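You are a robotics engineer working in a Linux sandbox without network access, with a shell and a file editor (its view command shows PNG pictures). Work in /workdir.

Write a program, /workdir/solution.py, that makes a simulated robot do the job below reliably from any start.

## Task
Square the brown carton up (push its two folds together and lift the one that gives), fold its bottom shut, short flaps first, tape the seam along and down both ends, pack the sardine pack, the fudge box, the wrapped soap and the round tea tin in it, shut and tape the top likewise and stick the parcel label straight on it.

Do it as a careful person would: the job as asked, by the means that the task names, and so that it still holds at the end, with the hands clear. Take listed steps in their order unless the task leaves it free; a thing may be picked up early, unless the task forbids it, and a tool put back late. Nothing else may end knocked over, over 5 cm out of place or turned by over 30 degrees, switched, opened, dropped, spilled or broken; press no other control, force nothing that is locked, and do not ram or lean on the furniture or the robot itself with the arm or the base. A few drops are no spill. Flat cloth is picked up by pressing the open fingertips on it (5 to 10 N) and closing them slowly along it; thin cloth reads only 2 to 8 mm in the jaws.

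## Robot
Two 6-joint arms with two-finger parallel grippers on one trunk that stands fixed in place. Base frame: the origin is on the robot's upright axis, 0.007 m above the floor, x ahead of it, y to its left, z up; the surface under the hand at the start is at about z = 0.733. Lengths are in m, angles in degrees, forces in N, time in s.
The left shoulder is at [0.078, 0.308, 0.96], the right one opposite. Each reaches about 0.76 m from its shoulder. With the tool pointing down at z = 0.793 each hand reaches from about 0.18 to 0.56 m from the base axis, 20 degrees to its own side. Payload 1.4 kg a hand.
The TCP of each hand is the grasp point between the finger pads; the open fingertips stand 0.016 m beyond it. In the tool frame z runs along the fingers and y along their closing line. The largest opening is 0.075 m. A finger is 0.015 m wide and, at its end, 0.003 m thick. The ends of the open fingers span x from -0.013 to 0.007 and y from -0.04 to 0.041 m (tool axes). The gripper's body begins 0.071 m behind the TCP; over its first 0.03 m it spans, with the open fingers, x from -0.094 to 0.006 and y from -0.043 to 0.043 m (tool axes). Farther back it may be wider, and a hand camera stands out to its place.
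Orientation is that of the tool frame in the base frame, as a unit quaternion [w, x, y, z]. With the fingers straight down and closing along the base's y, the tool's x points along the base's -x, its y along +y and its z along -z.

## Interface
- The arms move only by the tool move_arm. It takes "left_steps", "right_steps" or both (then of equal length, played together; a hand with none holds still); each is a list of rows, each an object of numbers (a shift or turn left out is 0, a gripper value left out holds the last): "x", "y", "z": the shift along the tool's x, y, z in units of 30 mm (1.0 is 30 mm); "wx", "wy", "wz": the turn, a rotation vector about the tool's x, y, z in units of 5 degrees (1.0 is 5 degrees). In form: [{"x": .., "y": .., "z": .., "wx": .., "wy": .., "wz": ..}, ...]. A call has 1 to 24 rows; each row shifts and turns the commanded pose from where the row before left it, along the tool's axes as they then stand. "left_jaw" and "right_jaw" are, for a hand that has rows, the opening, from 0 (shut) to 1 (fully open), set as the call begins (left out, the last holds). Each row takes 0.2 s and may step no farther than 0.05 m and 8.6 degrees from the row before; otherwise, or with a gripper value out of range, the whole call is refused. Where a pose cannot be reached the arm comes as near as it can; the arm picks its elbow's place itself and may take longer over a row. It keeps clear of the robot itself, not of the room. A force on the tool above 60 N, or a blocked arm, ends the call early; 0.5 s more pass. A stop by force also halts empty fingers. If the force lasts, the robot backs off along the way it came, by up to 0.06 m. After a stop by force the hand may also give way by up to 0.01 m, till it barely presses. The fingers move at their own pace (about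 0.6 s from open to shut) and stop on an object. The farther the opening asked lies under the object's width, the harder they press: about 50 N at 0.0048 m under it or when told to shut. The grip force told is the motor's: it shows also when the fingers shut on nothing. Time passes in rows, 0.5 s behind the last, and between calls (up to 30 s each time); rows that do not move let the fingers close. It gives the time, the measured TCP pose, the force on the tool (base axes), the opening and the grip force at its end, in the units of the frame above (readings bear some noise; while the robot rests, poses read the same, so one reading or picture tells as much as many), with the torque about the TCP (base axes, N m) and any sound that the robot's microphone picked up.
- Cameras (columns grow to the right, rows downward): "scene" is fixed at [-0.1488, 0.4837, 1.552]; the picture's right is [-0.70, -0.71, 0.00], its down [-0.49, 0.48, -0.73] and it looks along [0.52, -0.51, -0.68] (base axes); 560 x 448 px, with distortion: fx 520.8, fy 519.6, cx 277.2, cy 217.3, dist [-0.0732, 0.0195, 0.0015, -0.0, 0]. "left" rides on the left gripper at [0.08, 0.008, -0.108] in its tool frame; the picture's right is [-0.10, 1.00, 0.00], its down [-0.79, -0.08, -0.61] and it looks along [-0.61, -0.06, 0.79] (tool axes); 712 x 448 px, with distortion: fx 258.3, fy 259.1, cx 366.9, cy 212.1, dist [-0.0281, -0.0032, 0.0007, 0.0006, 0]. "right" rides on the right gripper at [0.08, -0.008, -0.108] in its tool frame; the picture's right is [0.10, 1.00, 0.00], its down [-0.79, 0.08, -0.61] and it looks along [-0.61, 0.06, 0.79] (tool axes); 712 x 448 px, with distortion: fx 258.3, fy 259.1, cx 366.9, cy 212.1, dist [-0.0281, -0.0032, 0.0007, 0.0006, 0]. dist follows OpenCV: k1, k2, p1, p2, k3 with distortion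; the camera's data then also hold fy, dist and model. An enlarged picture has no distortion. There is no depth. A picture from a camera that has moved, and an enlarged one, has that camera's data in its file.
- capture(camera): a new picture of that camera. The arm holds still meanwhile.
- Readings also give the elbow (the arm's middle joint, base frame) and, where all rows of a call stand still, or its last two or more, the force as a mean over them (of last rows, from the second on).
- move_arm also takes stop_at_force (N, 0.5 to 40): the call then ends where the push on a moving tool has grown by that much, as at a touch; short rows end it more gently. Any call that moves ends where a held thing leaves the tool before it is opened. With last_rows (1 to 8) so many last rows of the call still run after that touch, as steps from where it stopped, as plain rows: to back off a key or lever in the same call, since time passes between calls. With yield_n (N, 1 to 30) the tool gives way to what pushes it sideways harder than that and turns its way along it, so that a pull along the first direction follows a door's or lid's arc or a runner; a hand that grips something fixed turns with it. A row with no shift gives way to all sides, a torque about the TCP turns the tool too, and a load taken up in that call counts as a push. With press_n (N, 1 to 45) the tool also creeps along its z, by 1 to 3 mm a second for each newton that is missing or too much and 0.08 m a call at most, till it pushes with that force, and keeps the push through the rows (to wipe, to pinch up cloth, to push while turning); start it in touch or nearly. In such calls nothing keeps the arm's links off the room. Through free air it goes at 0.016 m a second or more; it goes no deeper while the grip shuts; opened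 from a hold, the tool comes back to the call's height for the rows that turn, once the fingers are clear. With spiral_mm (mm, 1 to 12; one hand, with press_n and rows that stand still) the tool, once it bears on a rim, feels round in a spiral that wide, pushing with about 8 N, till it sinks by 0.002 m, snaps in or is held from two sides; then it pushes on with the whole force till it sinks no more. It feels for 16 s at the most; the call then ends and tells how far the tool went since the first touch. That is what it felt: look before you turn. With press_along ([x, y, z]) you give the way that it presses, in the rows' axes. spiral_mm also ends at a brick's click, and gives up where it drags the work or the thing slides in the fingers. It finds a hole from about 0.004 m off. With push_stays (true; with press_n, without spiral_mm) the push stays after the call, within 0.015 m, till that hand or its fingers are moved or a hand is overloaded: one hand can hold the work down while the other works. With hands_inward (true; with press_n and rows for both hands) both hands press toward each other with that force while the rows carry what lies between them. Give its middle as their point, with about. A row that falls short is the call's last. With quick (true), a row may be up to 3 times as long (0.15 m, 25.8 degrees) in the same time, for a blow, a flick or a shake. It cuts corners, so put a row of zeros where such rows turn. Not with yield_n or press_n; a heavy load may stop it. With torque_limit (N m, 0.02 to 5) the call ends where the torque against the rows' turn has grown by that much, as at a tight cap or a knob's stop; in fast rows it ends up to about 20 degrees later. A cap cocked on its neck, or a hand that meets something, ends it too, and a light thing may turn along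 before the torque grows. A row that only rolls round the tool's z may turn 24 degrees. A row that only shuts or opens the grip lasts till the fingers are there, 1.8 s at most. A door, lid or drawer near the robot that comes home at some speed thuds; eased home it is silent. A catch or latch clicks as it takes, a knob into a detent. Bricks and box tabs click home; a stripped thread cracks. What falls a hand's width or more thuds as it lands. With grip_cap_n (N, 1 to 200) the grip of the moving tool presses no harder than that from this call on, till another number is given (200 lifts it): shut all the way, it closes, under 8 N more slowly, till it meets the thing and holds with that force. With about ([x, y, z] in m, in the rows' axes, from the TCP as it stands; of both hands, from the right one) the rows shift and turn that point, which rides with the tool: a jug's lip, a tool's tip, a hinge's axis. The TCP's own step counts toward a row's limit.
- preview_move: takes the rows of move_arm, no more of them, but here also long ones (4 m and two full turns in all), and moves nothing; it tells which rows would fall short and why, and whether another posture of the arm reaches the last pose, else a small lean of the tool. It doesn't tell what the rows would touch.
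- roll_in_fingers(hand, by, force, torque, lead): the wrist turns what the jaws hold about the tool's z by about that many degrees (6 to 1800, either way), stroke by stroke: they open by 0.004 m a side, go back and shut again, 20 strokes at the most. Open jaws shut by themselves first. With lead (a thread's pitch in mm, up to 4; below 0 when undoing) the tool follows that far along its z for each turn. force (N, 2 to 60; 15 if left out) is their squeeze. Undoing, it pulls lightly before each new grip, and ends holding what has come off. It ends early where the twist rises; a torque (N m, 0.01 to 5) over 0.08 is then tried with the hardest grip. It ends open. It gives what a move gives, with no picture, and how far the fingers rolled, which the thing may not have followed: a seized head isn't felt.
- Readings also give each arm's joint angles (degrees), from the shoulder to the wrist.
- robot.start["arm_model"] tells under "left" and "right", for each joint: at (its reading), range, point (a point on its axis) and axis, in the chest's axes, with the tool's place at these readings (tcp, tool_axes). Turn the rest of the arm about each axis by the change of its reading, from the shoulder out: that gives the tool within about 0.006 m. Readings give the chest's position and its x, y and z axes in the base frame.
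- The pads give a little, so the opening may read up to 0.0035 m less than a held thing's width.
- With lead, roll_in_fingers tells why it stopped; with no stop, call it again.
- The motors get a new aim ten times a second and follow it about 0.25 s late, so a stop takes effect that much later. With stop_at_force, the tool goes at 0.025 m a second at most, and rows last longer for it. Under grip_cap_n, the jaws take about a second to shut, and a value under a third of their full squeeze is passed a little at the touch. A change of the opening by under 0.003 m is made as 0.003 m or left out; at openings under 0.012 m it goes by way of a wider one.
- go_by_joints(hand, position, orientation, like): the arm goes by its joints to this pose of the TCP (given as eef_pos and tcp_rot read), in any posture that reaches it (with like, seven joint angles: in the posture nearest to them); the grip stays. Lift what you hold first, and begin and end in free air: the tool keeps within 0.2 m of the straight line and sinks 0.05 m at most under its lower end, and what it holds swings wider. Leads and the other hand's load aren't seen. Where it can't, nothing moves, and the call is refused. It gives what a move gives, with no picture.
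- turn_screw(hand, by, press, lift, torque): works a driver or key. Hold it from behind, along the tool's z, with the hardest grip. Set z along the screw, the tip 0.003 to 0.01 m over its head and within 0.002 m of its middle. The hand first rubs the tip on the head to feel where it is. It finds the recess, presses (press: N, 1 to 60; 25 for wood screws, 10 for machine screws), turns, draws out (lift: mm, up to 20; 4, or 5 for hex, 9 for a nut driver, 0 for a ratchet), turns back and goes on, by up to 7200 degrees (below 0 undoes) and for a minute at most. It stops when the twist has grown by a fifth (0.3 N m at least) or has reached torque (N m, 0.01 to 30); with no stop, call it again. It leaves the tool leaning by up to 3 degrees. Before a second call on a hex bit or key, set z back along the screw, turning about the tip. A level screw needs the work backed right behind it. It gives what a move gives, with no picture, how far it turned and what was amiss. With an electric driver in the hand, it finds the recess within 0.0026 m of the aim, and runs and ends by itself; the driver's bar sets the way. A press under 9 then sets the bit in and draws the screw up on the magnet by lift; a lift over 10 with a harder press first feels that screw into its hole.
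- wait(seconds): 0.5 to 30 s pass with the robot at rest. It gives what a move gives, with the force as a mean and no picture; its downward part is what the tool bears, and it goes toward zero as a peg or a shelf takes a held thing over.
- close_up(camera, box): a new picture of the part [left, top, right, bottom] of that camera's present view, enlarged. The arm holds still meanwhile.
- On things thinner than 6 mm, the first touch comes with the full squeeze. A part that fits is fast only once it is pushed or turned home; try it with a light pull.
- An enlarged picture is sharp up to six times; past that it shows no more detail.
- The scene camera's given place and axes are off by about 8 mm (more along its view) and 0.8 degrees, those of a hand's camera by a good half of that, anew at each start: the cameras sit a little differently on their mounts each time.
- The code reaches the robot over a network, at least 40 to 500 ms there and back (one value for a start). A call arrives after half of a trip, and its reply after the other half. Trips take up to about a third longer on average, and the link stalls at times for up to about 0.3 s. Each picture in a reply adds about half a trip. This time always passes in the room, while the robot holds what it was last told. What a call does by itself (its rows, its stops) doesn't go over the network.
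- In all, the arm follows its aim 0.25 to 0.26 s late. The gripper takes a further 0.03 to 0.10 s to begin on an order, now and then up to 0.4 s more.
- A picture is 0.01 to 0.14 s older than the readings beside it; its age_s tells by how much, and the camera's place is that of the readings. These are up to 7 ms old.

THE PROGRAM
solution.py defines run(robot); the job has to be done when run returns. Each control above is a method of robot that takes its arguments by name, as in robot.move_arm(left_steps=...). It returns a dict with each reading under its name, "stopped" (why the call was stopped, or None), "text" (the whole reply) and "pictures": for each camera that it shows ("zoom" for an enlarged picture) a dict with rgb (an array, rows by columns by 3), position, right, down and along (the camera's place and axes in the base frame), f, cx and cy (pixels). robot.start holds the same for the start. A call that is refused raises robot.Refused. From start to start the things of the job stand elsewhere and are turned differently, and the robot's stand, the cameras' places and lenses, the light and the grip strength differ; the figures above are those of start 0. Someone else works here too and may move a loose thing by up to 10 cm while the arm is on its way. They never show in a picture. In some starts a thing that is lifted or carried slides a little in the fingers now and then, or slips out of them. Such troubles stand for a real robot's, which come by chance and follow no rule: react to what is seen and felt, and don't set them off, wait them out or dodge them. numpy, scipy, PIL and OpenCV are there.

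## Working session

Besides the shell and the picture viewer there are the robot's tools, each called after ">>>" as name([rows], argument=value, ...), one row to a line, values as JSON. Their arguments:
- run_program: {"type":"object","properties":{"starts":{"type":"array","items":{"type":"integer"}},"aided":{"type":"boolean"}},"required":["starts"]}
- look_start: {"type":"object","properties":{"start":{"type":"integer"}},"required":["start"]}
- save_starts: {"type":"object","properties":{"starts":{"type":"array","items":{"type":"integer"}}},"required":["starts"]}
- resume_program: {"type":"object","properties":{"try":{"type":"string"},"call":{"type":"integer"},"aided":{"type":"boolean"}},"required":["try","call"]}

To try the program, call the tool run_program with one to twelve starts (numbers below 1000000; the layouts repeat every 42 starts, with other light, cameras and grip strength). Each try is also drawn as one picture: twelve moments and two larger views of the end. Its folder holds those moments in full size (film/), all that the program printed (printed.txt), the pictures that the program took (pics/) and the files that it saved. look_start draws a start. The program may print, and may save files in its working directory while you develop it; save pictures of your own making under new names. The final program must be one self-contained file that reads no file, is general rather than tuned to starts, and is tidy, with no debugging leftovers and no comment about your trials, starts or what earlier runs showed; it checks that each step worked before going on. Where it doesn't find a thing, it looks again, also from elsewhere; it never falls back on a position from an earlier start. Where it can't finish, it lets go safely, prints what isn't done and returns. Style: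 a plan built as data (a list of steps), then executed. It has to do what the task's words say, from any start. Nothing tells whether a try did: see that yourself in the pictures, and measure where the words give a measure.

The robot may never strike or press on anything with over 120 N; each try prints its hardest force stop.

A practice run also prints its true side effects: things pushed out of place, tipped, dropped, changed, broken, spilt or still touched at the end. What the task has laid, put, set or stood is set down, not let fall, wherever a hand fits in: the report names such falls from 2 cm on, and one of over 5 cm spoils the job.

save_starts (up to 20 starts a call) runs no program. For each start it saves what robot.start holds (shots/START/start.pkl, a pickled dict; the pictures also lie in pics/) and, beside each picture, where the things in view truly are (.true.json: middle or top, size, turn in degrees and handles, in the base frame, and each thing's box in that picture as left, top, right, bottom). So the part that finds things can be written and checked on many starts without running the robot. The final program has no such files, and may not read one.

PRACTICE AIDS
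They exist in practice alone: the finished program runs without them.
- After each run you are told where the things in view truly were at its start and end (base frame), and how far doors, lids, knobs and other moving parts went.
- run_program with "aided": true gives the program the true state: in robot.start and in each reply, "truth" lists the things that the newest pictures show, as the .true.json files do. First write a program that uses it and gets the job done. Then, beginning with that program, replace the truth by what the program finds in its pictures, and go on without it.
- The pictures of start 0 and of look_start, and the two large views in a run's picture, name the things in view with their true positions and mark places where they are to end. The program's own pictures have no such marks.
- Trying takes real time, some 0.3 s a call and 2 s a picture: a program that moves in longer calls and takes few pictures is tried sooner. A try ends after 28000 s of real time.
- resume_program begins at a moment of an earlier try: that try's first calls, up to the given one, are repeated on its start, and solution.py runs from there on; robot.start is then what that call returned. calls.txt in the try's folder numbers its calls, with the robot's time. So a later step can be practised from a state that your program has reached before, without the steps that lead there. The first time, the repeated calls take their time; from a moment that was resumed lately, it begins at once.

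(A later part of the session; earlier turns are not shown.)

```bash
cd /workdir && ls && wc -l p/*.py && cat p/taper.py
```

```text
L.sh
dev_solution.py
dry.py
g.sh
l.sh
mk.sh
ov.py
p
pic.py
pics
runs
s.py
shots
snap
solution.py
src
start0
sub.py
t
tile.py
top.py
v
   137 p/arms.py
   230 p/closer.py
   377 p/former.py
   118 p/geometry.py
   174 p/handler.py
    83 p/harness.py
   113 p/job.py
   127 p/labeller.py
   115 p/models.py
   174 p/mover.py
    86 p/packer.py
   192 p/planner.py
   244 p/rig.py
   250 p/sight.py
   135 p/survey.py
   155 p/taper.py
    19 p/trace_dev.py
    98 p/turner.py
  2827 total
from turner import *

# ---------------------------------------------------------------- taping

# The roller's way: along the seam and above it, the gun's backward lean, and the push along the seam and upward.
# It goes lightly round the edges, where a push would make it jump.
END = LENGTH / 2 + CARD / 2 + ROLLER
TAPE_WAY = np.array([(-END - 0.05, -0.03, 12, 0, 0), (-END - 0.004, -0.068, 12, 0, 0), (-END, -0.068, 12, 6.2, 0), (-END, -0.009, 12, 6.2, 0),
                     (-END, -0.007, 12, 1, 0), (-END + 0.002, 0.015, 14, 0.5, 0), (-END + 0.028, ROLLER + 0.002, 16, 0.5, 0),
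                     (-END + 0.028, ROLLER, 16, 0.7, -6), (0.01, ROLLER, 16, 0.7, -6), (END - 0.045, ROLLER, -25, 0.7, -6),
                     (END - 0.025, ROLLER, -30, 0, -6), (END - 0.025, ROLLER, -30, 0, -1), (END + 0.002, 0.012, -40, 0, 0),
                     (END + 0.002, -0.016, -45, 0, 0), (END, -0.016, -45, -6, 0), (END, -0.068, -45, -6, 0), (END + 0.004, -0.068, -45, 0, 0),
                     (END + 0.045, -0.066, -31, 0, 0)])

# The way's stretches: from which row to which, and how often the tape is heard to pay out on them if it sticks all along.
UP_WALL, FIRST_HALF, SECOND_HALF, DOWN_WALL, CUT = (0, 3, 3), (3, 8, 7), (8, 10, 5), (10, 15, 3), (15, 17, 0)
HANDOVER = SECOND_HALF[0]


def gun_poses(S, way):
    return S @ pose(way[:, :1] * X + way[:, 1:2] * Z, rot(Y, -way[:, 2]) @ axes(Y, -Z))


def gun_grips(for_taping):
    """Tool poses on the gun's handle, and what each costs. For taping, the hand's camera has to be over the roll."""
    tilt, ahead = (grid(range(14, 30, 3), [1]) if for_taping else grid(range(-5, 36, 5), (1, -1))).T
    return pose(-0.004 * Z, rot(Y, -tilt) @ axes(-Z, ahead[:, None] * X)), ((tilt - 20) / (9 if for_taping else 40)) ** 2


class Taper(Turner):
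    """Tapes a seam with the gun in the right hand, while the left one holds the carton."""

    def gun_places(self, steps):
        """Level frames for the gun, shifted and turned about its roll from where it belongs, and what each costs for lack of room."""
        gun = self.home["tape gun"]
        roll = apply(gun.pose, ROLL)
        places = pose(roll + steps * [1, 1, 0], rot(Z, steps[:, 2])) @ pose(-roll)
        return places @ gun.pose @ GUN_HOLD, self.crowding(places, shape("tape gun", gun), self.solids("tape gun"), 0.03, 0.03)

    def take_gun(self):
        """Take the gun for taping. If the wrist cannot do so where it lies, lay it more handily first."""
        errand = Errand("tape gun", *gun_grips(True))
        if self.pick_plan("right", errand)[0] > FAIR:
            steps = grid(np.arange(-0.12, 0.05, 0.02), np.arange(0, 0.13, 0.02), range(-10, 51, 10))
            goals, costs = self.gun_places(steps)
            costs += self.rate("right", [Stage(goals @ errand.grips[2], OPEN, self.solids("tape gun"))], stay=0) + np.linalg.norm(steps / [0.15, 0.15, 90], axis=1)
            best = np.argsort(costs)[:20]
            aside = Errand("tape gun", *gun_grips(False), goals[best], costs[best] - costs.min())
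            self.put(self.take(aside, ["right"]), aside)
        self.take(errand, ["right"])

    def return_gun(self, attempt):
        """Lay the gun back where it belongs; by way of another grip, if the wrist cannot do so with this one."""
        steps = grid(np.arange(-0.12, 0.05, 0.01), np.arange(-0.02, 0.13, 0.01), range(-15, 51, 5))
        goals, costs = self.gun_places(steps)
        amiss = np.linalg.norm(steps / [0.028, 0.028, 17], axis=1)
        near = Errand("tape gun", *gun_grips(False), goals, costs - costs.min() + np.minimum(amiss, 1) ** 2 + 2 * (amiss > 1) + 0.1 * amiss)
        if self.load["right"].name:
            self.check_held("right")
            self.put("right", near)
            self.close_look("right", "tape gun")
        for again in (True, False):
            far, turned = gap(*(gun.pose @ pose(GUN_MIDDLE) for gun in (self.things["tape gun"], self.home["tape gun"])))
            log("   gun is off by", mm(far), turned)  #D
            if far < 0.035 and turned < 21:
                return
            if again:
                home = near._replace(goals=goals[amiss < 1], costs=amiss[amiss < 1] ** 2)
                self.put(self.take(home, ["right"]), home)
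                self.close_look("right", "tape gun")
        raise Failed("the tape gun is not back in its place")

    def tape_plan(self, carton, end, grip):
        """The right hand's way with the gun, and the left hand's two holds: first on both long flaps, then beside the seam."""
        S, solids = seam_frame(carton), self.solids("carton", "tape gun")
        shut = shape("carton", bent(carton, {(wall, end): 90 for wall in WALLS}))
        guns = gun_poses(S, TAPE_WAY)
        held = balls_round(shape("tape gun", Thing(pose())), grip)
        way = self.choose("right", [Stage(gun @ grip, 0.022, solids, held=held) for gun in guns], stay=0)
        bulk = [solid._replace(half=np.add(solid.half, 0.012 * bool(solid.colour))) for solid in shape("tape gun", Thing(pose()))]
        passing = [(moved(gun, bulk), q) for gun, q in zip(guns, self.arms["right"].inverse(way.poses)[0])]
        along, tilt, flip = grid((0.065, 0.08), range(-10, 61, 5), (0, 180)).T
        first = S @ tip_at(np.outer(along, X), rot(Y, 180 + tilt) @ rot(Z, flip))
        spots = np.repeat(grid((0.06, 0.03, 0, -0.03), [-0.068], [0]), len(ANY_TURN), 0)
        second = tip_on(apply(S, spots), np.tile(ANY_TURN, (4, 1, 1)), Z)
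        holds = []
        for poses, opening, moments, prefer in ((first, OPEN, passing[HANDOVER:HANDOVER + 1], ((tilt - 25) / 40) ** 2 + 10 * (along - 0.065)),
                                                (second, 0, passing[HANDOVER:], 2 * (1 + second[:, 2, 2]) ** 2 + ((spots[:, 0] + 0.03) / 0.05) ** 2)):
            stages = [Stage(pose((0.03 + 0.6 * opening) * Z) @ poses, opening, solids + moments[0][0], other=moments[0][1])]
            holds.append(self.choose("left", stages + [Stage(poses, opening, solids + gun, shut, other=q) for gun, q in moments], prefer))
        return way, *holds

    def roll(self, S, way):
        """Run the roller through these rows of its way."""
        grip = inv(self.load["right"].thing.pose)
        for start, goal in zip(way, way[1:]):
            for step in np.linspace(start, goal, int(np.linalg.norm((goal - start)[:2]) / 0.017) + 2)[1:]:
                push = S[:3, :3] @ (step[3] * X + step[4] * Z)
                heard = len(self.sounds)  #D
                self.creep({"right": gun_poses(S, step[None]) @ grip}, 0.004, 2, 4, {"right": unit(push)}, speed=0.04, push={"right": push})
                log("     roll", mm(step[:2]), mm(apply(inv(S), self.point("right"))), (self.effort("right") @ S[:3, :3]).round(), self.sounds[heard:].replace("heard: ", ""))  #D
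                if self.opening("right") < 0.012:
                    raise Failed("the tape gun slipped out of the jaws")
                if np.linalg.norm(self.lag("right")) > 0.022:
                    raise Failed("the tape gun's roller left its way")

    def lay_tape(self, S, *stretches):
        """Roll along stretches, and to and fro over each, more firmly, if too little tape paid out. Gives whether it stuck all along."""
        stuck = True
        for first, last, pieces in stretches:
            way, self.sounds = TAPE_WAY[first:last + 1], ""
            self.roll(S, way)
            log("   rips", self.sounds.count("rip"), "of", pieces)  #D
            if self.sounds.count("rip") < pieces:
                firm, self.sounds = way[np.abs(way[:, 3:] - way[-1, 3:]).max(1) < 1] * [1, 1, 1, 1.25, 1.4], ""
                back = np.where(np.abs(firm[:, 3:4]) < 1, [1, 1, 1, -1, 1], 1) * firm
                self.roll(S, [*back[::-1], *firm])
                log("   again", self.sounds.count("rip"))  #D
                stuck &= self.sounds.count("rip") >= 2 * pieces - 3
        return stuck

    def tape(self, attempt, end):
        """Press the long flaps shut, and lay tape up one end of the carton, along the seam and down the other end."""
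        self.shut.discard(end)
        if not self.load["right"].name:
            self.take_gun()
        for _ in range(2):
            way, first, second = self.tape_plan(self.watch(free=["left"]), end, inv(self.load["right"].thing.pose))
            log("   tape", why(way, first, second))  #D
            self.come_to([way, first], (None, OPEN))
            self.check_held("right")
        self.move({"left": pose(0.035 * Z) @ first.poses[1]}, 0.05)
        self.creep({"left": first.poses[1]}, 0.005, 2, loose={"left": Z}, speed=GENTLY, push={"left": -20 * Z})
        carton = self.watch(bent(self.carton, {(wall, end): 90 for wall in WALLS}), free=())
        if flap_angles(carton, LONG, end).min() < 78:
            raise Failed("the long flaps did not go down")
        S, self.things["carton"] = seam_frame(carton), bent(carton, {(wall, end): 90 for wall in WALLS})
        self.shut.add(end)
        self.load["right"] = self.load["right"]._replace(point=self.load["right"].thing.pose[:3, 3])
        stuck = self.lay_tape(S, UP_WALL, FIRST_HALF)
        self.ease(*SIDES, right=-6 * Z)
        self.move({"left": first.poses[0]}, 0.05)
        second = self.tape_plan(self.watch(free=()), end, inv(self.load["right"].thing.pose))[2]
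        log("   second", why(second))  #D
        self.come_to([second])
        self.creep({"left": second.poses[1]}, 0.004, 2, loose={"left": Z}, speed=0.035)
        self.move({"left": second.poses[1]}, rest=3, push={"left": (0.7 * len(self.packed) - 20) * Z})
        S = seam_frame(self.watch(free=()))
        stuck &= self.lay_tape(S, SECOND_HALF, DOWN_WALL, CUT)
        self.load["right"] = self.load["right"]._replace(point=TIP)
        self.lift_off("left")
        log("   lifted off", mm(self.lag("left")), self.effort("left").round())  #D
        self.lookout("left", S[:3, 3], 0.5, 0.45)
        if not stuck:
            raise Failed("the tape did not stick all along")
```

```bash
cd /workdir && cat p/job.py && cat mk.sh && cat solution.py && cat g.sh
```

```text
from labeller import *

# ---------------------------------------------------------------- the plan


class Job(Labeller):
    """Carries out the steps, and gets over mishaps."""

    def carefully(self, action, *arguments):
        """Do something that may fail without ending the job."""
        try:
            action(*arguments)
        except Failed as failure:
            print(f"  And {failure}.")
            log("  AND", failure)  #D

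    def set_down(self):
        """If the hands carry the carton, lower it onto the table."""
        carriers = [side for side in SIDES if self.load[side].weight and not self.load[side].name]
        if carriers:
            landed = resting(self.carton, self.table)
            down, self.things["carton"] = landed.pose @ inv(self.carton.pose), landed
            self.load.update({side: Load() for side in carriers})
            self.move({side: down @ self.hand(side) for side in carriers}, 0.04, push=self.push)

    def draw_back(self, side):
        """Let go of all but what the hand is meant to carry, and raise it a little."""
        load = self.load[side] = self.load[side]._replace(point=TIP)
        if load.name in SQUEEZE and self.opening(side) < 0.012:
            lying = stances(load.name, self.table)[0]._replace(form=load.thing.form)
            self.things[load.name] = lying._replace(pose=ground(self.hand(side) @ load.thing.pose, 0) @ lying.pose)
            self.load[side] = Load()
        self.ease(side)
        if not load.name and 0.001 < self.opening(side) < 0.07:
            self.grip(side, max(0.04, self.opening(side) + 0.015))
        self.move({side: self.drawn_back(side, self.hand(side), 0.05)}, 0.08)

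    def recover(self):
        """After a mishap: free both hands, take them away, and see how the carton stands."""
        self.carefully(self.set_down)
        for side in sorted(SIDES, key=lambda side: not self.load[side].name):
            self.carefully(self.draw_back, side)
        if self.home:
            for side in SIDES + SIDES[:1]:
                self.carefully(self.step_back, side)
            self.carefully(self.find_carton)

    def put_away(self, side):
        """Set down what the hand still holds."""
        load = self.load[side]
        if load.name == "tape gun":
            self.return_gun(0)
        elif load.name == "label":
            self.lay_label(0)
        elif load.name:
            good = load.thing._replace(pose=ground(self.hand(side), self.table) @ load.grip @ load.thing.pose)
            self.put(side, Errand(load.name, None, None, *self.free_spots(load.name, good)))
        self.step_back(side)

    def carry_out(self, plan):
        """Gives the steps that could not be done."""
        n, failures = 0, [0] * len(plan)
        n = peek("start") or 0  #D
        while n < len(plan) and max(failures) < TRIES:
            step = plan[n]
            try:
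                self.review()
                step.action(self, failures[n], *step.arguments)
                n += 1
                if peek("checkpoint", self, n, step.action.__name__): return []  #D
            except Failed as failure:
                print(f"Could not {step.what}: {failure}.")
                if peek("failed", self, n, step.action.__name__, failure): return []  #D
                failures[n] += 1
                self.recover()
                n -= step.back * (failures[n] < TRIES)
        for side in SIDES if self.home else ():
            self.carefully(self.put_away, side)
        return plan[n:]


# A step is passed over if its result holds already. When it fails, the work goes on so many steps further back.
Step = namedtuple("Step", "what action arguments back", defaults=((), 0))
TRIES = 4

PLAN = [
    Step("find the things", Job.calibrate),
    Step("lay the flat carton handy", Job.lay_handy),
    Step("open the carton and stand it up", Job.open_up, back=1),
    Step("square the carton", Job.square, back=1),
    Step("crease the short bottom flaps", Job.crease_short),
    Step("fold the short bottom flaps", Job.fold_short, ["bottom"], back=1),
    Step("fold the long bottom flaps", Job.fold_long, ["bottom"], back=1),
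    Step("set the carton handy for taping", Job.set_handy, [TAPING]),
    Step("tape the bottom", Job.tape, ["bottom"]),
    Step("put the tape gun back", Job.return_gun),
    Step("turn the carton over", Job.turn_over),
    *[Step(f"pack the {name}", Job.pack, [name]) for name in GOODS],
    Step("set the carton handy for folding", Job.set_handy, [FOLDING]),
    Step("fold the short top flaps", Job.fold_short, ["top"], back=1),
    Step("fold the long top flaps", Job.fold_long, ["top"], back=2),
    Step("set the carton handy for taping", Job.set_handy, [TAPING]),
    Step("tape the top", Job.tape, ["top"]),
    Step("put the tape gun back", Job.return_gun),
    Step("take the label", Job.take_label),
    Step("lay the label on the carton", Job.lay_label, back=1),
    Step("press the label down", Job.press_label),
]


def run(robot):
    left = Job(robot).carry_out(PLAN)
    print("Not done: " + "; ".join(step.what for step in left) + "." if left else "The parcel is packed, taped and labelled.")
#!/bin/bash
# mk.sh [stop index] [most failures] : write the dev stub as solution.py (modules are frozen in a snapshot so that p/ may be edited during a run)
S=/workdir/snap/$(date +%s); mkdir -p $S; cp /workdir/p/*.py $S
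cat > /workdir/solution.py <<F
import os; os.environ['OPENBLAS_NUM_THREADS']='1'
import sys; sys.path.insert(0,'$S')
from job import *
import harness
def run(robot):
    harness.H.stop,harness.H.most=${1:-99},${2:-99}
    j,i=harness.begin(Job,robot)
    try: log('LEFT',[s.what for s in j.carry_out(PLAN)][:1])
    except Exception: log('CRASH',harness.traceback.format_exc()[-900:])
F
import os; os.environ['OPENBLAS_NUM_THREADS']='1'
import sys; sys.path.insert(0,'/workdir/snap/1799056330')
from job import *
import harness
def run(robot):
    harness.H.stop,harness.H.most=3,3
    j,i=harness.begin(Job,robot)
    try: log('LEFT',[s.what for s in j.carry_out(PLAN)][:1])
    except Exception: log('CRASH',harness.traceback.format_exc()[-900:])
#!/bin/bash
# g.sh RUN START FROM TO : compact log lines of calls FROM..TO
awk -v a=$3 -v b=$4 '$1>=a && $1<=b' /workdir/runs/$1_start$2/log.txt | sed 's/ top \[-*[01] -*[01] -*[01] -*[01]\]//; s/ bot \[-*[01] -*[01] -*[01] -*[01]\]//; s/ pitch -*[01]\b//; s/-0\b\([^.]\)/0\1/g; s/   */ /g; s/ roll 0//; s/ roll -*180//; s/ bot \[90 90 90 90\]//; s/ pack\b//; s/ box\b//; s/wrapped //; s/tea //; s/ \[\(-*[01] \)\{8\}-*[01]\]//; s/seen carton/see/' | cut -c1-${W:-190}
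```

```bash
cd /workdir && cat p/rig.py
```

```text
from models import *

# ---------------------------------------------------------------- driving the robot

CAMERAS = SIDES + ("scene",)
OPEN, GENTLY = 0.075, 0.025

# The whole trim holds that of each arm, and then the scene camera's nudge.
ARM_SPREAD = np.repeat([0.009, 0.04, 0.0045, 0.007, 0.0025, 0.007], 3)
TRIM_SPREAD = np.r_[ARM_SPREAD, ARM_SPREAD, 0.008, 0.008, 0.014, [0.014] * 3]
TRIM_OF = {"left": slice(0, 18), "right": slice(18, 36), "scene": slice(36, 42)}

# What a hand carries, in the tool frame: balls that cover it, its weight and where that acts, and the point that it works with;
# then its name, the thing itself, and the tool's pose in its level frame.
Load = namedtuple("Load", "balls weight middle point name thing grip", defaults=(np.zeros((0, 4)), 0.0, TIP, TIP, None, None, None))
Shot = namedtuple("Shot", "camera picture joints openings")


class Failed(Exception):
    """Something did not go as it should; the step may be tried again."""


def trimmed_eye(shot, trim):
    own = trim[..., TRIM_OF[shot.camera]]
    if shot.camera == "scene":
        return pose(shot.picture["position"], axes(shot.picture["along"], shot.picture["right"])) @ nudge(own)
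    arm = Arm(shot.camera, own)
    return arm.forward(shot.joints[shot.camera] + arm.offsets) @ arm.mount


def trim_effect(shot, trim):
    """How each value of the trim nudges the shot's camera."""
    return offset(trimmed_eye(shot, trim), trimmed_eye(shot, trim + 1e-4 * np.eye(len(trim)))).T / 1e-4


class Rig:
    """The robot with true poses in and out: it makes up for joint offsets, friction and softness."""

    def __init__(self, robot):
        self.robot, self.reply, self.sounds = robot, robot.start, ""
        self.scene = robot.start["pictures"]["scene"]
        self.set_trim(0 * TRIM_SPREAD, np.diag(TRIM_SPREAD ** 2))
        self.greys = {camera: [] for camera in CAMERAS}
        self.load = {side: Load() for side in SIDES}
        self.friction = {side: FRICTION for side in SIDES}
        self.sent, self.aim, self.drag, self.bias, self.push = {}, {}, {}, {}, {}
        self.restart(*SIDES)

    def set_trim(self, trim, doubt):
        self.trim, self.trim_doubt = trim, doubt
        self.arms = {side: Arm(side, trim[TRIM_OF[side]]) for side in SIDES}

    def restart(self, *sides):
        """Take the measured poses as the commanded ones, as the robot does after a stop."""
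        for side in sides:
            self.sent[side], self.aim[side] = self.reading(side), self.joints(side)
            self.drag[side], self.bias[side], self.push[side] = np.zeros(6), np.zeros(6), np.zeros(3)

    def regain(self, side):
        """Command a hand to where it is, since its command isn't known after a row that fell short."""
        here = self.reply
        self.restart(side)
        self.call("go_by_joints", hand=side, position=here[side + "_eef_pos"], orientation=here[side + "_tcp_rot"], like=here[side + "_joint angles"])

    def call(self, control, **arguments):
        try:
            reply = getattr(self.robot, control)(**arguments)
        except self.robot.Refused as refusal:
            raise Failed(f"{control} was refused: {refusal}") from refusal
        peek("call", self, control, reply)  #D
        if "left_eef_pos" in reply:
            self.reply = reply
        self.sounds += " ".join(line for line in reply["text"].split("\n") if "heard" in line)
        return reply

    def reading(self, side):
        return pose(self.reply[side + "_eef_pos"], Rotation.from_quat(np.roll(self.reply[side + "_tcp_rot"], -1)).as_matrix())

    def joints(self, side):
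        return AS_READ[side].inverse(self.reading(side))[0] + self.arms[side].offsets

    def hand(self, side):
        return self.arms[side].forward(self.joints(side))

    def point(self, side):
        """Where the fingertips, or the working point of what they hold, are."""
        return apply(self.hand(side), self.load[side].point)

    def lag(self, side):
        """From the working point to where it should be."""
        return apply(self.arms[side].forward(self.aim[side]), self.load[side].point) - self.point(side)

    def opening(self, side):
        return self.reply[side + "_grip_width"]

    def is_empty(self, side):
        """Whether the jaws stand open, with nothing that they are meant to hold."""
        return self.opening(side) > 0.015 and not self.load[side].name

    def give(self, side, q, force):
        """How far the joints yield under the hand's load and this push."""
        load = self.load[side]
        torque = np.einsum("...ij,...i", self.arms[side].jacobian(q, load.point), force) + load.weight * self.arms[side].jacobian(q, load.middle)[..., 2, :]
        return torque / STIFFNESS

    def rubbing(self, side, q):
        """How far friction holds the joints back, going the way they last went."""
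        return self.drag[side] * self.friction[side] * [1, 1 + 0.8 * max(math.sin(q[1]), -0.3), 1, 1, 1, 1]

    def effort(self, side):
        """The force that the working point exerts, as the joints' yielding shows it."""
        q = self.joints(side)
        strain = AS_READ[side].inverse(self.sent[side])[0] + self.arms[side].offsets - q - self.give(side, q, np.zeros(3)) - self.rubbing(side, q)
        return np.linalg.lstsq(self.arms[side].jacobian(q, self.load[side].point).T / (STIFFNESS * FRICTION)[:, None], strain / FRICTION, rcond=None)[0]

    def leads(self, side, path, forces):
        """By how much the command must run ahead of each joint vector, against friction and softness."""
        at, drags = self.joints(side), []
        for q in path + 0.2 * (self.give(side, path, forces) - self.give(side, path, self.push[side])):
            moving = 1 - np.exp(-((q - at) / 0.004) ** 2)
            self.drag[side] = self.drag[side] + moving * (np.sign(q - at) - self.drag[side])
            at = at + moving * (q - at)
            drags.append(self.rubbing(side, q))
        return np.array(drags) + self.bias[side] - self.arms[side].offsets + self.give(side, path, forces)

    def learn_friction(self, side):
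        """After a move through free air: joints that fell short have more friction than was thought."""
        short = np.clip((self.aim[side] - self.joints(side)) * self.drag[side] ** 3, -0.015, 0.015)
        self.friction[side] = np.clip(self.friction[side] + 0.2 * short, 0.3 * FRICTION, 2.5 * FRICTION)

    def play(self, paths, push=None, jaws=None, **options):
        """Take the arms through joint vectors, one a row, while their pushes change to the given ones."""
        commands = {}
        for side, path in paths.items():
            forces = np.linspace(self.push[side], (push or {}).get(side, np.zeros(3)), len(path) + 1)[1:]
            wanted = admissible(side, path + self.leads(side, path, forces), max(self.opening(side), (jaws or {}).get(side, 0)))
            commands[side] = np.vstack([AS_READ[side].inverse(self.sent[side])[0], wanted])
            self.aim[side], self.push[side] = path[-1], forces[-1]
        steps = [gap(P[:-1], P[1:]) for side, Q in commands.items() for P in [AS_READ[side].forward(Q)]]
        parts = np.max([np.maximum(far / 0.046, turned / 8) for far, turned in steps], 0).astype(int) + 1
        poses = {side: AS_READ[side].forward(np.concatenate([np.linspace(a, b, n + 1)[1:] for a, b, n in zip(Q, Q[1:], parts)]))
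                 for side, Q in commands.items()}
        options.update({side + "_jaw": float(np.clip(width / OPEN, 0, 1)) for side, width in (jaws or {}).items()})
        for first in range(0, parts.sum(), 24):
            for side, P in poses.items():
                P = np.array([self.sent[side], *P[first:first + 24]])
                rows = offset(P[:-1], P[1:]) / np.repeat([0.03, math.radians(5)], 3)
                options[side + "_steps"] = [dict(zip(("x", "y", "z", "wx", "wy", "wz"), row)) for row in rows.tolist()]
            reply = self.call("move_arm", **options)
            self.sent.update({side: P[first:first + 24][-1] for side, P in poses.items()})
            log("     strain", {k: (mm(gap(self.sent[k], self.reading(k))[0]), round(gap(self.sent[k], self.reading(k))[1])) for k in poses}, parts.sum()) if max(gap(self.sent[k], self.reading(k))[0] for k in poses) > 0.1 else None  #D
            if any(f"{side} hand): the held thing left" in (reply["stopped"] or "") and self.is_empty(side) for side in SIDES):
                done = sum(np.linalg.norm(path - self.joints(side), axis=1) for side, path in paths.items()).argmin()
                self.sent = {side: self.reading(side) for side in SIDES}
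                return self.play({side: paths.get(side, np.array([self.aim[side]] * len(parts)))[done:] for side in SIDES}, self.push)
            if reply["stopped"]:
                self.restart(*SIDES)
                raise Failed(reply["stopped"])
            if "out of reach" in reply["text"]:
                self.restart(*paths)
                for side in paths:
                    self.regain(side)
                raise Failed("a pose was out of reach")
        for side in paths:
            if np.linalg.norm(self.lag(side)) > 0.055:
                log("   lag", mm(self.lag(side)), self.effort(side).round())  #D
                raise Failed(f"the {side} hand was held up")

    def move(self, goals, speed=0.12, rest=0, **options):
        """Move hands in straight lines to a pose each, or through equally many."""
        ways = {side: np.array([self.arms[side].forward(self.aim[side]), *np.reshape(goal, (-1, 4, 4))]) for side, goal in goals.items()}
        steps = [gap(P[:-1], P[1:]) for P in ways.values()]
        parts = np.max([np.maximum(far, turned / 250) / (0.2 * speed) for far, turned in steps], 0).astype(int) + 1
        paths = {}
        for side, P in ways.items():
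            poses = np.concatenate([blend(A, B, np.linspace(0, 1, n + 1)[1:]) for A, B, n in zip(P, P[1:], parts)] + [P[-1:]] * rest)
            paths[side], margin = self.arms[side].inverse(poses)
            if margin.min() < -8:
                raise Failed(f"the {side} arm cannot go that way")
        self.play(paths, **options)

    def creep(self, goals, within=0.003, tries=3, most=12.0, loose=None, **options):
        """Move, then make up for what the hands lack, but not along the loose ways or beyond a force. True if they got there."""
        for left in range(tries)[::-1]:
            self.move(goals, **options)
            goals, lacks = {side: self.arms[side].forward(self.aim[side]) for side in goals}, {}
            for side, goal in goals.items():
                ways = np.reshape((loose or {}).get(side, []), (-1, 3))
                goal = pose(-ways.T @ ways @ self.lag(side)) @ goal
                far, turned = gap(goal @ pose(self.load[side].point), self.hand(side) @ pose(self.load[side].point))
                if max(far, 0.0012 * turned) > within:
                    lacks[side] = np.clip(self.arms[side].inverse(goal)[0] - self.joints(side), -0.15, 0.15)
            if not lacks:
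                return True
            for side, lack in lacks.items() if left else ():
                strain = np.linalg.norm(self.effort(side) - self.push[side]) / most
                kept = np.median([0 * lack, self.bias[side], self.bias[side] + lack], 0)
                self.bias[side] = np.where(lack * self.drag[side] > 0, self.bias[side] + lack, kept) / max(1, strain)
        return False

    def ease(self, *sides, **push):
        """Let hands stay where they are, with no strain left in the arms but the pushes given."""
        self.bias.update({side: np.zeros(6) for side in sides})
        self.play({side: np.array([self.joints(side)] * 3) for side in sides}, push)

    def lift_off(self, side):
        """Take fingertips off what they press on: backwards, as they may have dug in, and up."""
        self.ease(side)
        self.move({side: pose(np.outer([0.004, 0.03], Z)) @ self.hand(side) @ pose(-0.02 * Z)}, 0.05)

    def grip(self, side, width, force=200):
        """Set the jaws and give the opening that they come to. Opening leaves the cap on their force as it is."""
        cap = {} if width else {"grip_cap_n": force}
        for _ in range(1 if force > 50 else 8):
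            before = self.opening(side)
            self.play({side: np.array([self.aim[side]] * (4 if force > 50 else 10))}, self.push, {side: width}, **cap)
            if abs(self.opening(side) - before) < 0.001:
                break
        return self.opening(side)

    def wait(self, seconds):
        self.call("wait", seconds=seconds)

    def snapshot(self, camera, picture):
        return Shot(camera, picture, {side: self.joints(side) - self.arms[side].offsets for side in SIDES}, {side: self.opening(side) for side in SIDES})

    def shoot(self, camera, around=None):
        """A new picture; the scene camera's is enlarged to the points given."""
        if around is not None and camera == "scene":
            size = np.array(self.scene["rgb"].shape[1::-1])
            local = apply(inv(trimmed_eye(self.snapshot(camera, self.scene), self.trim)), around)
            pixels = local[:, :2] / local[:, 2:] * self.scene["f"] + [self.scene["cx"], self.scene["cy"]]
            half = size * np.clip((0.5 * np.ptp(pixels, axis=0) + 25) / size, 0.1, 0.5).max()
            middle = np.clip((pixels.min(0) + pixels.max(0)) / 2, half, size - half)
            box = np.r_[middle - half, middle + half].astype(int).tolist()
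            return self.snapshot(camera, self.call("close_up", camera=camera, box=box)["pictures"]["zoom"])
        return self.snapshot(camera, self.call("capture", camera=camera)["pictures"][camera])

    def view(self, shot):
        effect, camera = trim_effect(shot, self.trim), shot.camera
        play = np.repeat([0.0004, 0.0004] if camera == "scene" else np.multiply([0.0015, 0.005], 1 + np.linalg.norm(self.push[camera]) / 3), 3)
        lumps = [lump for side in SIDES for lump in self.arms[side].lumps(shot.joints[side] + self.arms[side].offsets, shot.openings[side], side == camera)]
        return View(shot.picture, trimmed_eye(shot, self.trim), np.linalg.cholesky(effect @ self.trim_doubt @ effect.T + np.diag(play ** 2)),
                    lumps, np.median(self.greys[camera], 0) if self.greys[camera] else None)
```

```bash
cd /workdir && ./g.sh 086 4 440 600 | cut -c1-170
```

```text
445 see 0.83/0.83 476 [384 -161 135] yaw 115 c 89 top [1 3 0 1] bot [89 53 85 52] ERR [3 0 1] -0.2 [0 0 0 0 -1 -2 2 -4 -1]
445 STEP 7 fold_long | sim 716 wall 750 cpu 62
451 see 0.84/0.84 473 [384 -161 134] yaw 115 c 89 top [0 3 -1 1] bot [92 53 85 52] ERR [3 0 1] -0.2 [0 0 0 -1 -1 1 2 -3 -1]
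451 handy 2.57 0
451 shift ((l 0) (r 0.3)) [409 -198] 123
457 see 0.92/0.92 258 [383 -164 135] yaw 115 c 89 top [0 4 0 2] bot [91 51 85 53] ERR [1 -2 2] -0.2 [0 0 1 0 -1 0 -1 -3 0]
462 ([384 -161 134] (([-2 5 -6] [5 -9 0]) ([2 -4 3] [-5 8 1]))) TRUE [381 -160 134] yaw 116 c 89 top [0 1 0 2] bot [91 51 88 53]
465 ([384 -161 146] (([-1 4 -4] [3 -8 1]) ([3 -3 1] [-4 9 1]))) TRUE [380 -160 146] yaw 115 roll 179 c 89 top [0 1 0 2] bot [91 51 88 53]
468 ([409 -198 146] (([-2 1 -2] [4 -7 0]) ([3 -3 0] [-5 8 0]))) TRUE [404 -197 145] yaw 123 roll 178 c 89 top [0 1 0 2] bot [91 51 88 53]
471 ([409 -198 134] (([-4 3 -6] [4 -8 0]) ([4 -1 1] [-5 9 0]))) TRUE [406 -200 134] yaw 122 c 90 top [0 1 0 2] bot [91 51 88 53]
478 see 0.85/0.85 549 [409 -200 135] yaw 122 c 90 top [1 2 0 1] bot [91 52 88 53] ERR [2 0 1] -0.5 [0 0 1 0 -1 0 2 1 -1]
478 STEP 8 set_handy | sim 762 wall 792 cpu 65
481 pick tape gun ((r 0.9))
486 seen tape gun 0.77/0.77 102 [493 -656 29] 4 ERR [0 -5 3] -0.9 []
490 gripped tape gun 22 22 60.2
491 lifted 22 59.6
494 held tape gun 0.486 139 [1 0 -1] [0 -2 0] (ERR [2 -4 4] roller [3 -7 -1])
497 see 0.83/0.83 236 [409 -201 135] yaw 122 c 90 top [0 2 0 1] bot [91 51 87 53] ERR [2 -1 1] -0.5
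497 tape ((r 0) (l 0.2) (l 1.9))
505 held tape gun 0.542 174 [3 -2 0] [0 3 0] (ERR [-1 -4 2] roller [-2 -6 2])
508 see 0.90/0.90 256 [406 -203 136] yaw 122 c 90 top [1 2 1 1] bot [91 51 87 52] ERR [0 -3 2] -0.9 [1 0 1 1 0 0 0 -1 -2]
508 tape ((r 0) (l 0.2) (l 1.9))
515 held tape gun 0.488 171 [-2 -1 -1] [0 -2 0] (ERR [1 -4 -1] roller [1 -3 -1])
517 strain left:(154 27) 8
520 see 0.92/0.92 200 [407 -203 136] yaw 122 c 90 top [1 2 1 2] bot [90 88 90 89] ERR [1 -3 2] -0.6 [1 1 1 1 0 -1 -2 0 -1]
521 roll [-176 -40] [-173 -2 -39] [0 1 1] 
523 roll [-164 -49] [-166 0 -51] [0 1 1] 
525 roll [-153 -58] [-153 -2 -59] [0 1 1] 
527 roll [-141 -68] [-144 -2 -69] [0 1 1] 
528 roll [-137 -68] [-131 -2 -67] [6 1 1] 
529 roll [-137 -53] [-132 -2 -56] [6 2 1] 
530 roll [-137 -39] [-132 -1 -39] [6 1 1] rip
531 roll [-137 -24] [-132 -1 -26] [6 1 1] 
532 roll [-137 -9] [-132 0 -8] [6 1 1] rip
532 rips 2 of 3
533 roll [-137 -24] [-130 2 -22] [7 -1 0] rip
534 roll [-137 -38] [-131 2 -38] [7 0 0] 
535 roll [-137 -53] [-130 2 -55] [7 0 0] rip
536 roll [-137 -68] [-131 2 -69] [7 0 0] 
537 roll [-137 -68] [-130 2 -69] [7 0 0] 
539 roll [-137 -53] [-130 2 -56] [8 -1 -1] 
541 roll [-137 -39] [-130 2 -42] [8 -1 -1] 
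543 roll [-137 -24] [-130 2 -28] [7 -1 -1] rip
545 roll [-137 -9] [-129 3 -10] [7 -1 -2] rip
545 again 4
547 roll [-137 -7] [-138 2 -5] [1 -1 -2] 
549 roll [-136 4] [-133 -1 4] [1 -1 -2] 
550 roll [-135 15] [-137 -3 15] [1 0 -2] 
552 roll [-122 15] [-123 -2 14] [0 1 0] 
553 roll [-109 15] [-102 0 15] [0 1 0] 
555 roll [-109 13] [-106 3 10] [0 -1 -6] rip
557 roll [-94 13] [-98 1 10] [1 0 -5] rip
558 roll [-79 13] [-76 -1 10] [0 1 -4] rip
559 roll [-64 13] [-63 0 10] [0 1 -5] 
560 roll [-50 13] [-50 1 10] [1 0 -5] rip
561 roll [-35 13] [-35 -1 10] [0 1 -5] rip
562 roll [-20 13] [-19 1 10] [0 0 -5] rip
563 roll [-5 13] [-5 0 10] [1 0 -6] 
564 roll [10 13] [11 0 10] [0 0 -6] rip
564 rips 7 of 7
569 see 0.80/0.80 259 [406 -205 137] yaw 122 c 90 top [1 2 1 2] ERR [0 -5 4] -0.8
569 second ((l 1.8))
574 strain left:(188 35) 8
577 see 0.83/0.83 186 [406 -204 137] yaw 122 c 90 top [2 2 1 2] ERR [0 -4 3] -0.7 [1 2 1 1 1 -1 0 -1 0]
578 roll [26 13] [28 1 9] [1 0 -6] rip
579 roll [43 13] [47 2 9] [0 1 -5] rip
580 roll [59 13] [62 1 10] [0 1 -5] rip
582 roll [76 13] [77 0 11] [0 -1 -6] rip
583 roll [92 13] [92 1 10] [0 -2 -8] rip
585 roll [102 13] [99 1 10] [0 0 -6] 
587 roll [112 13] [110 2 10] [-1 -2 -7] rip
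587 rips 6 of 5
588 roll [112 13] [113 -2 12] [0 -1 -2] 
590 roll [126 12] [128 -5 13] [0 1 0] 
592 roll [139 12] [133 2 15] [0 -1 -1] 
593 call move_arm None (the left forearm leant on something, up to 5 N)
594 call move_arm None (the left forearm leant on something, up to 6 N)
594 roll [139 -2] [136 -7 13] [1 4 -2] 
595 call move_arm None (the left forearm leant on something, up to 7 N)
596 call move_arm None (the left forearm leant on something, up to 8 N)
596 roll [139 -16] [141 -14 7] [2 6 -5] 
596 FAILED tape the tape gun's roller left its way (tape:149 lay_tape:112 roll:105)
599 at failure TRUE [407 -200 134] yaw 122 c 90 top [0 2 0 2] bot [91 90 91 90]
600 call move_arm None (the left forearm leant on something, up to 8 N)
```

```bash
cd /workdir && ./g.sh 086 4 600 860 | grep -v "roll \[" | cut -c1-170; ls runs/086_start4/ | head -5; ls runs/086_start4/ck*; ls runs/086_start4/pics | tail -40 | tr '\n' ' '
```

```text
600 call move_arm None (the left forearm leant on something, up to 8 N)
601 call move_arm None (the left forearm leant on something, up to 4 N)
609 see 0.55/0.55 427 [407 -203 136] yaw 122 c 90 top [1 2 1 2] ERR [1 -4 3] -0.8
615 see 0.55/0.55 426 [407 -203 137] yaw 122 c 90 top [1 2 1 1] bot [90 90 90 89] ERR [0 -4 3] -0.7 [1 1 1 1 0 -1 -1 0 -2]
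615 tape ((r 0) (l 0.2) (l 2))
622 held tape gun 0.542 179 [0 0 3] [0 1 0] (ERR [0 -5 0] roller [-3 -3 0])
625 see 0.80/0.80 208 [408 -203 136] yaw 122 c 90 top [1 2 1 1] ERR [1 -3 2] -0.4
625 tape ((r 0) (l 0.2) (l 1.8))
632 held tape gun 0.53 173 [0 0 0] [0 0 0] (ERR [1 -5 1] roller [0 -4 1])
634 strain left:(147 25) 8
635 strain left:(131 21) 1
638 see 0.79/0.79 179 [408 -203 136] yaw 122 c 91 top [2 2 1 1] bot [90 89 90 89] ERR [0 -4 3] -0.9
651 rips 3 of 3
671 rips 7 of 7
676 see 0.74/0.74 255 [408 -204 138] yaw 122 roll -179 c 91 top [1 2 1 0] ERR [0 -5 4] -0.7
676 second ((l 2))
680 strain left:(183 31) 5
683 see 0.78/0.78 182 [407 -204 138] yaw 122 roll -179 c 91 top [2 2 1 1] ERR [-1 -5 4] -0.9
694 rips 5 of 5
700 call move_arm None (the left forearm leant on something, up to 7 N)
701 call move_arm None (the left forearm leant on something, up to 7 N)
701 FAILED tape the tape gun's roller left its way (tape:149 lay_tape:112 roll:105)
704 at failure TRUE [408 -199 134] yaw 122 c 90 top [0 3 0 0] bot [91 90 91 90]
705 call move_arm None (the left forearm leant on something, up to 7 N)
706 call move_arm None (the left forearm leant on something, up to 5 N)
714 see 0.56/0.57 459 [408 -203 137] yaw 122 c 90 top [1 3 1 1] ERR [0 -4 3] -0.7
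720 see 0.60/0.60 449 [408 -203 136] yaw 122 c 90 top [1 4 1 1] bot [90 89 120 88] ERR [-1 -4 2] -0.6 [0 1 1 1 1 -1 -1 30 -3]
720 tape ((r 0) (l 0.2) (l 1.9))
727 held tape gun 0.46 187 [5 0 0] [0 -2 0] (ERR [2 -3 -1] roller [0 -2 0])
730 see 0.80/0.80 224 [409 -202 139] yaw 122 roll -179 c 90 top [2 4 1 0] bot [90 89 120 90] ERR [1 -3 5] -0.7 [1 1 1 1 0 -1 -1 30 -1]
730 tape ((r 0) (l 0.2) (l 2.1))
737 held tape gun 0.542 192 [1 -1 0] [0 0 0] (ERR [1 -3 0] roller [-1 -2 0])
739 strain left:(146 26) 8
740 strain left:(128 19) 1
743 see 0.78/0.78 177 [408 -204 138] yaw 121 roll -179 c 91 top [2 4 1 0] ERR [0 -5 5] -1.2
757 lag [55 -62 -23] [1 2 -2]
757 FAILED tape the right hand was held up (tape:140 lay_tape:112 roll:100 creep:177 move:172 play:159)
760 at failure TRUE [409 -199 134] yaw 122 c 90 top [0 3 0 0] bot [91 90 90 90]
770 see 0.58/0.58 466 [408 -203 137] yaw 122 c 90 top [1 4 1 1] ERR [0 -4 3] -0.5
776 see 0.58/0.58 481 [409 -203 136] yaw 122 c 90 top [1 5 1 1] bot [90 89 90 86] ERR [0 -4 3] -0.5 [0 1 2 1 1 -1 -2 -1 -4]
776 tape ((r 0) (l 0.2) (l 1.8))
783 held tape gun 0.539 189 [1 0 -2] [0 0 0] (ERR [-1 -5 1] roller [-2 -3 1])
786 see 0.75/0.75 216 [409 -204 137] yaw 122 roll -179 c 91 top [1 5 1 1] bot [90 89 90 78] ERR [0 -5 4] -0.8 [1 1 2 1 1 -1 -1 -1 -12]
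786 tape ((r 0) (l 0.2) (l 2))
792 held tape gun 0.557 210 [1 0 0] [0 0 0] (ERR [0 -4 0] roller [-2 -3 0])
794 strain left:(148 25) 7
795 strain left:(136 20) 1
798 see 0.79/0.79 174 [409 -204 137] yaw 121 roll -179 c 91 top [1 5 1 1] bot [90 89 90 90] ERR [0 -5 4] -1 [1 1 2 1 0 -1 -1 0 -1]
810 rips 3 of 3
828 rips 7 of 7
833 see 0.74/0.74 258 [408 -205 138] yaw 121 roll -179 c 91 top [1 5 1 1] ERR [0 -5 5] -1 [1 1 2 1 0 -1 0 -1 0]
833 second ((l 2.1))
837 strain left:(181 31) 6
840 see 0.78/0.78 184 [407 -205 138] yaw 122 roll -179 c 91 top [2 5 1 1] ERR [-1 -6 5] -0.8 [1 1 3 1 1 -1 0 -1 0]
850 rips 6 of 5
855 call move_arm None (right hand out of reach, approached as far as the arm can: row 1 (row 1: the arm would meet the other arm; short by 0.011 m and 3.0 degrees) the l
856 call go_by_joints None (the left forearm leant on something, up to 6 N)
856 FAILED tape a pose was out of reach (tape:149 lay_tape:112 roll:100 creep:177 move:172 play:155)
859 at failure TRUE [408 -199 134] yaw 122 c 90 top [0 3 0 0] bot [91 90 91 90]
859 LEFT ()
calls.txt
ck0048.pkl
ck0081.pkl
ck0170.pkl
ck0212.pkl
runs/086_start4/ck0048.pkl
runs/086_start4/ck0081.pkl
runs/086_start4/ck0170.pkl
runs/086_start4/ck0212.pkl
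runs/086_start4/ck0259.pkl
runs/086_start4/ck0322.pkl
runs/086_start4/ck0363.pkl
runs/086_start4/ck0445.pkl
runs/086_start4/ck0478.pkl
824_right.json 824_right.png 825_zoom.json 825_zoom.png 826_left.json 826_left.png 827_right.json 827_right.png 828_zoom.json 828_zoom.png 832_left.json 832_left.png 833_right.json 833_right.png 834_zoom.json 834_zoom.png 838_left.json 838_left.png 839_right.json 839_right.png 840_zoom.json 840_zoom.png 874_left.json 874_left.png 875_right.json 875_right.png 876_zoom.json 876_zoom.png 881_left.json 881_left.png 882_right.json 882_right.png 883_zoom.json 883_zoom.png 900_left.json 900_left.png 901_right.json 901_right.png 902_scene.json 902_scene.png 
```

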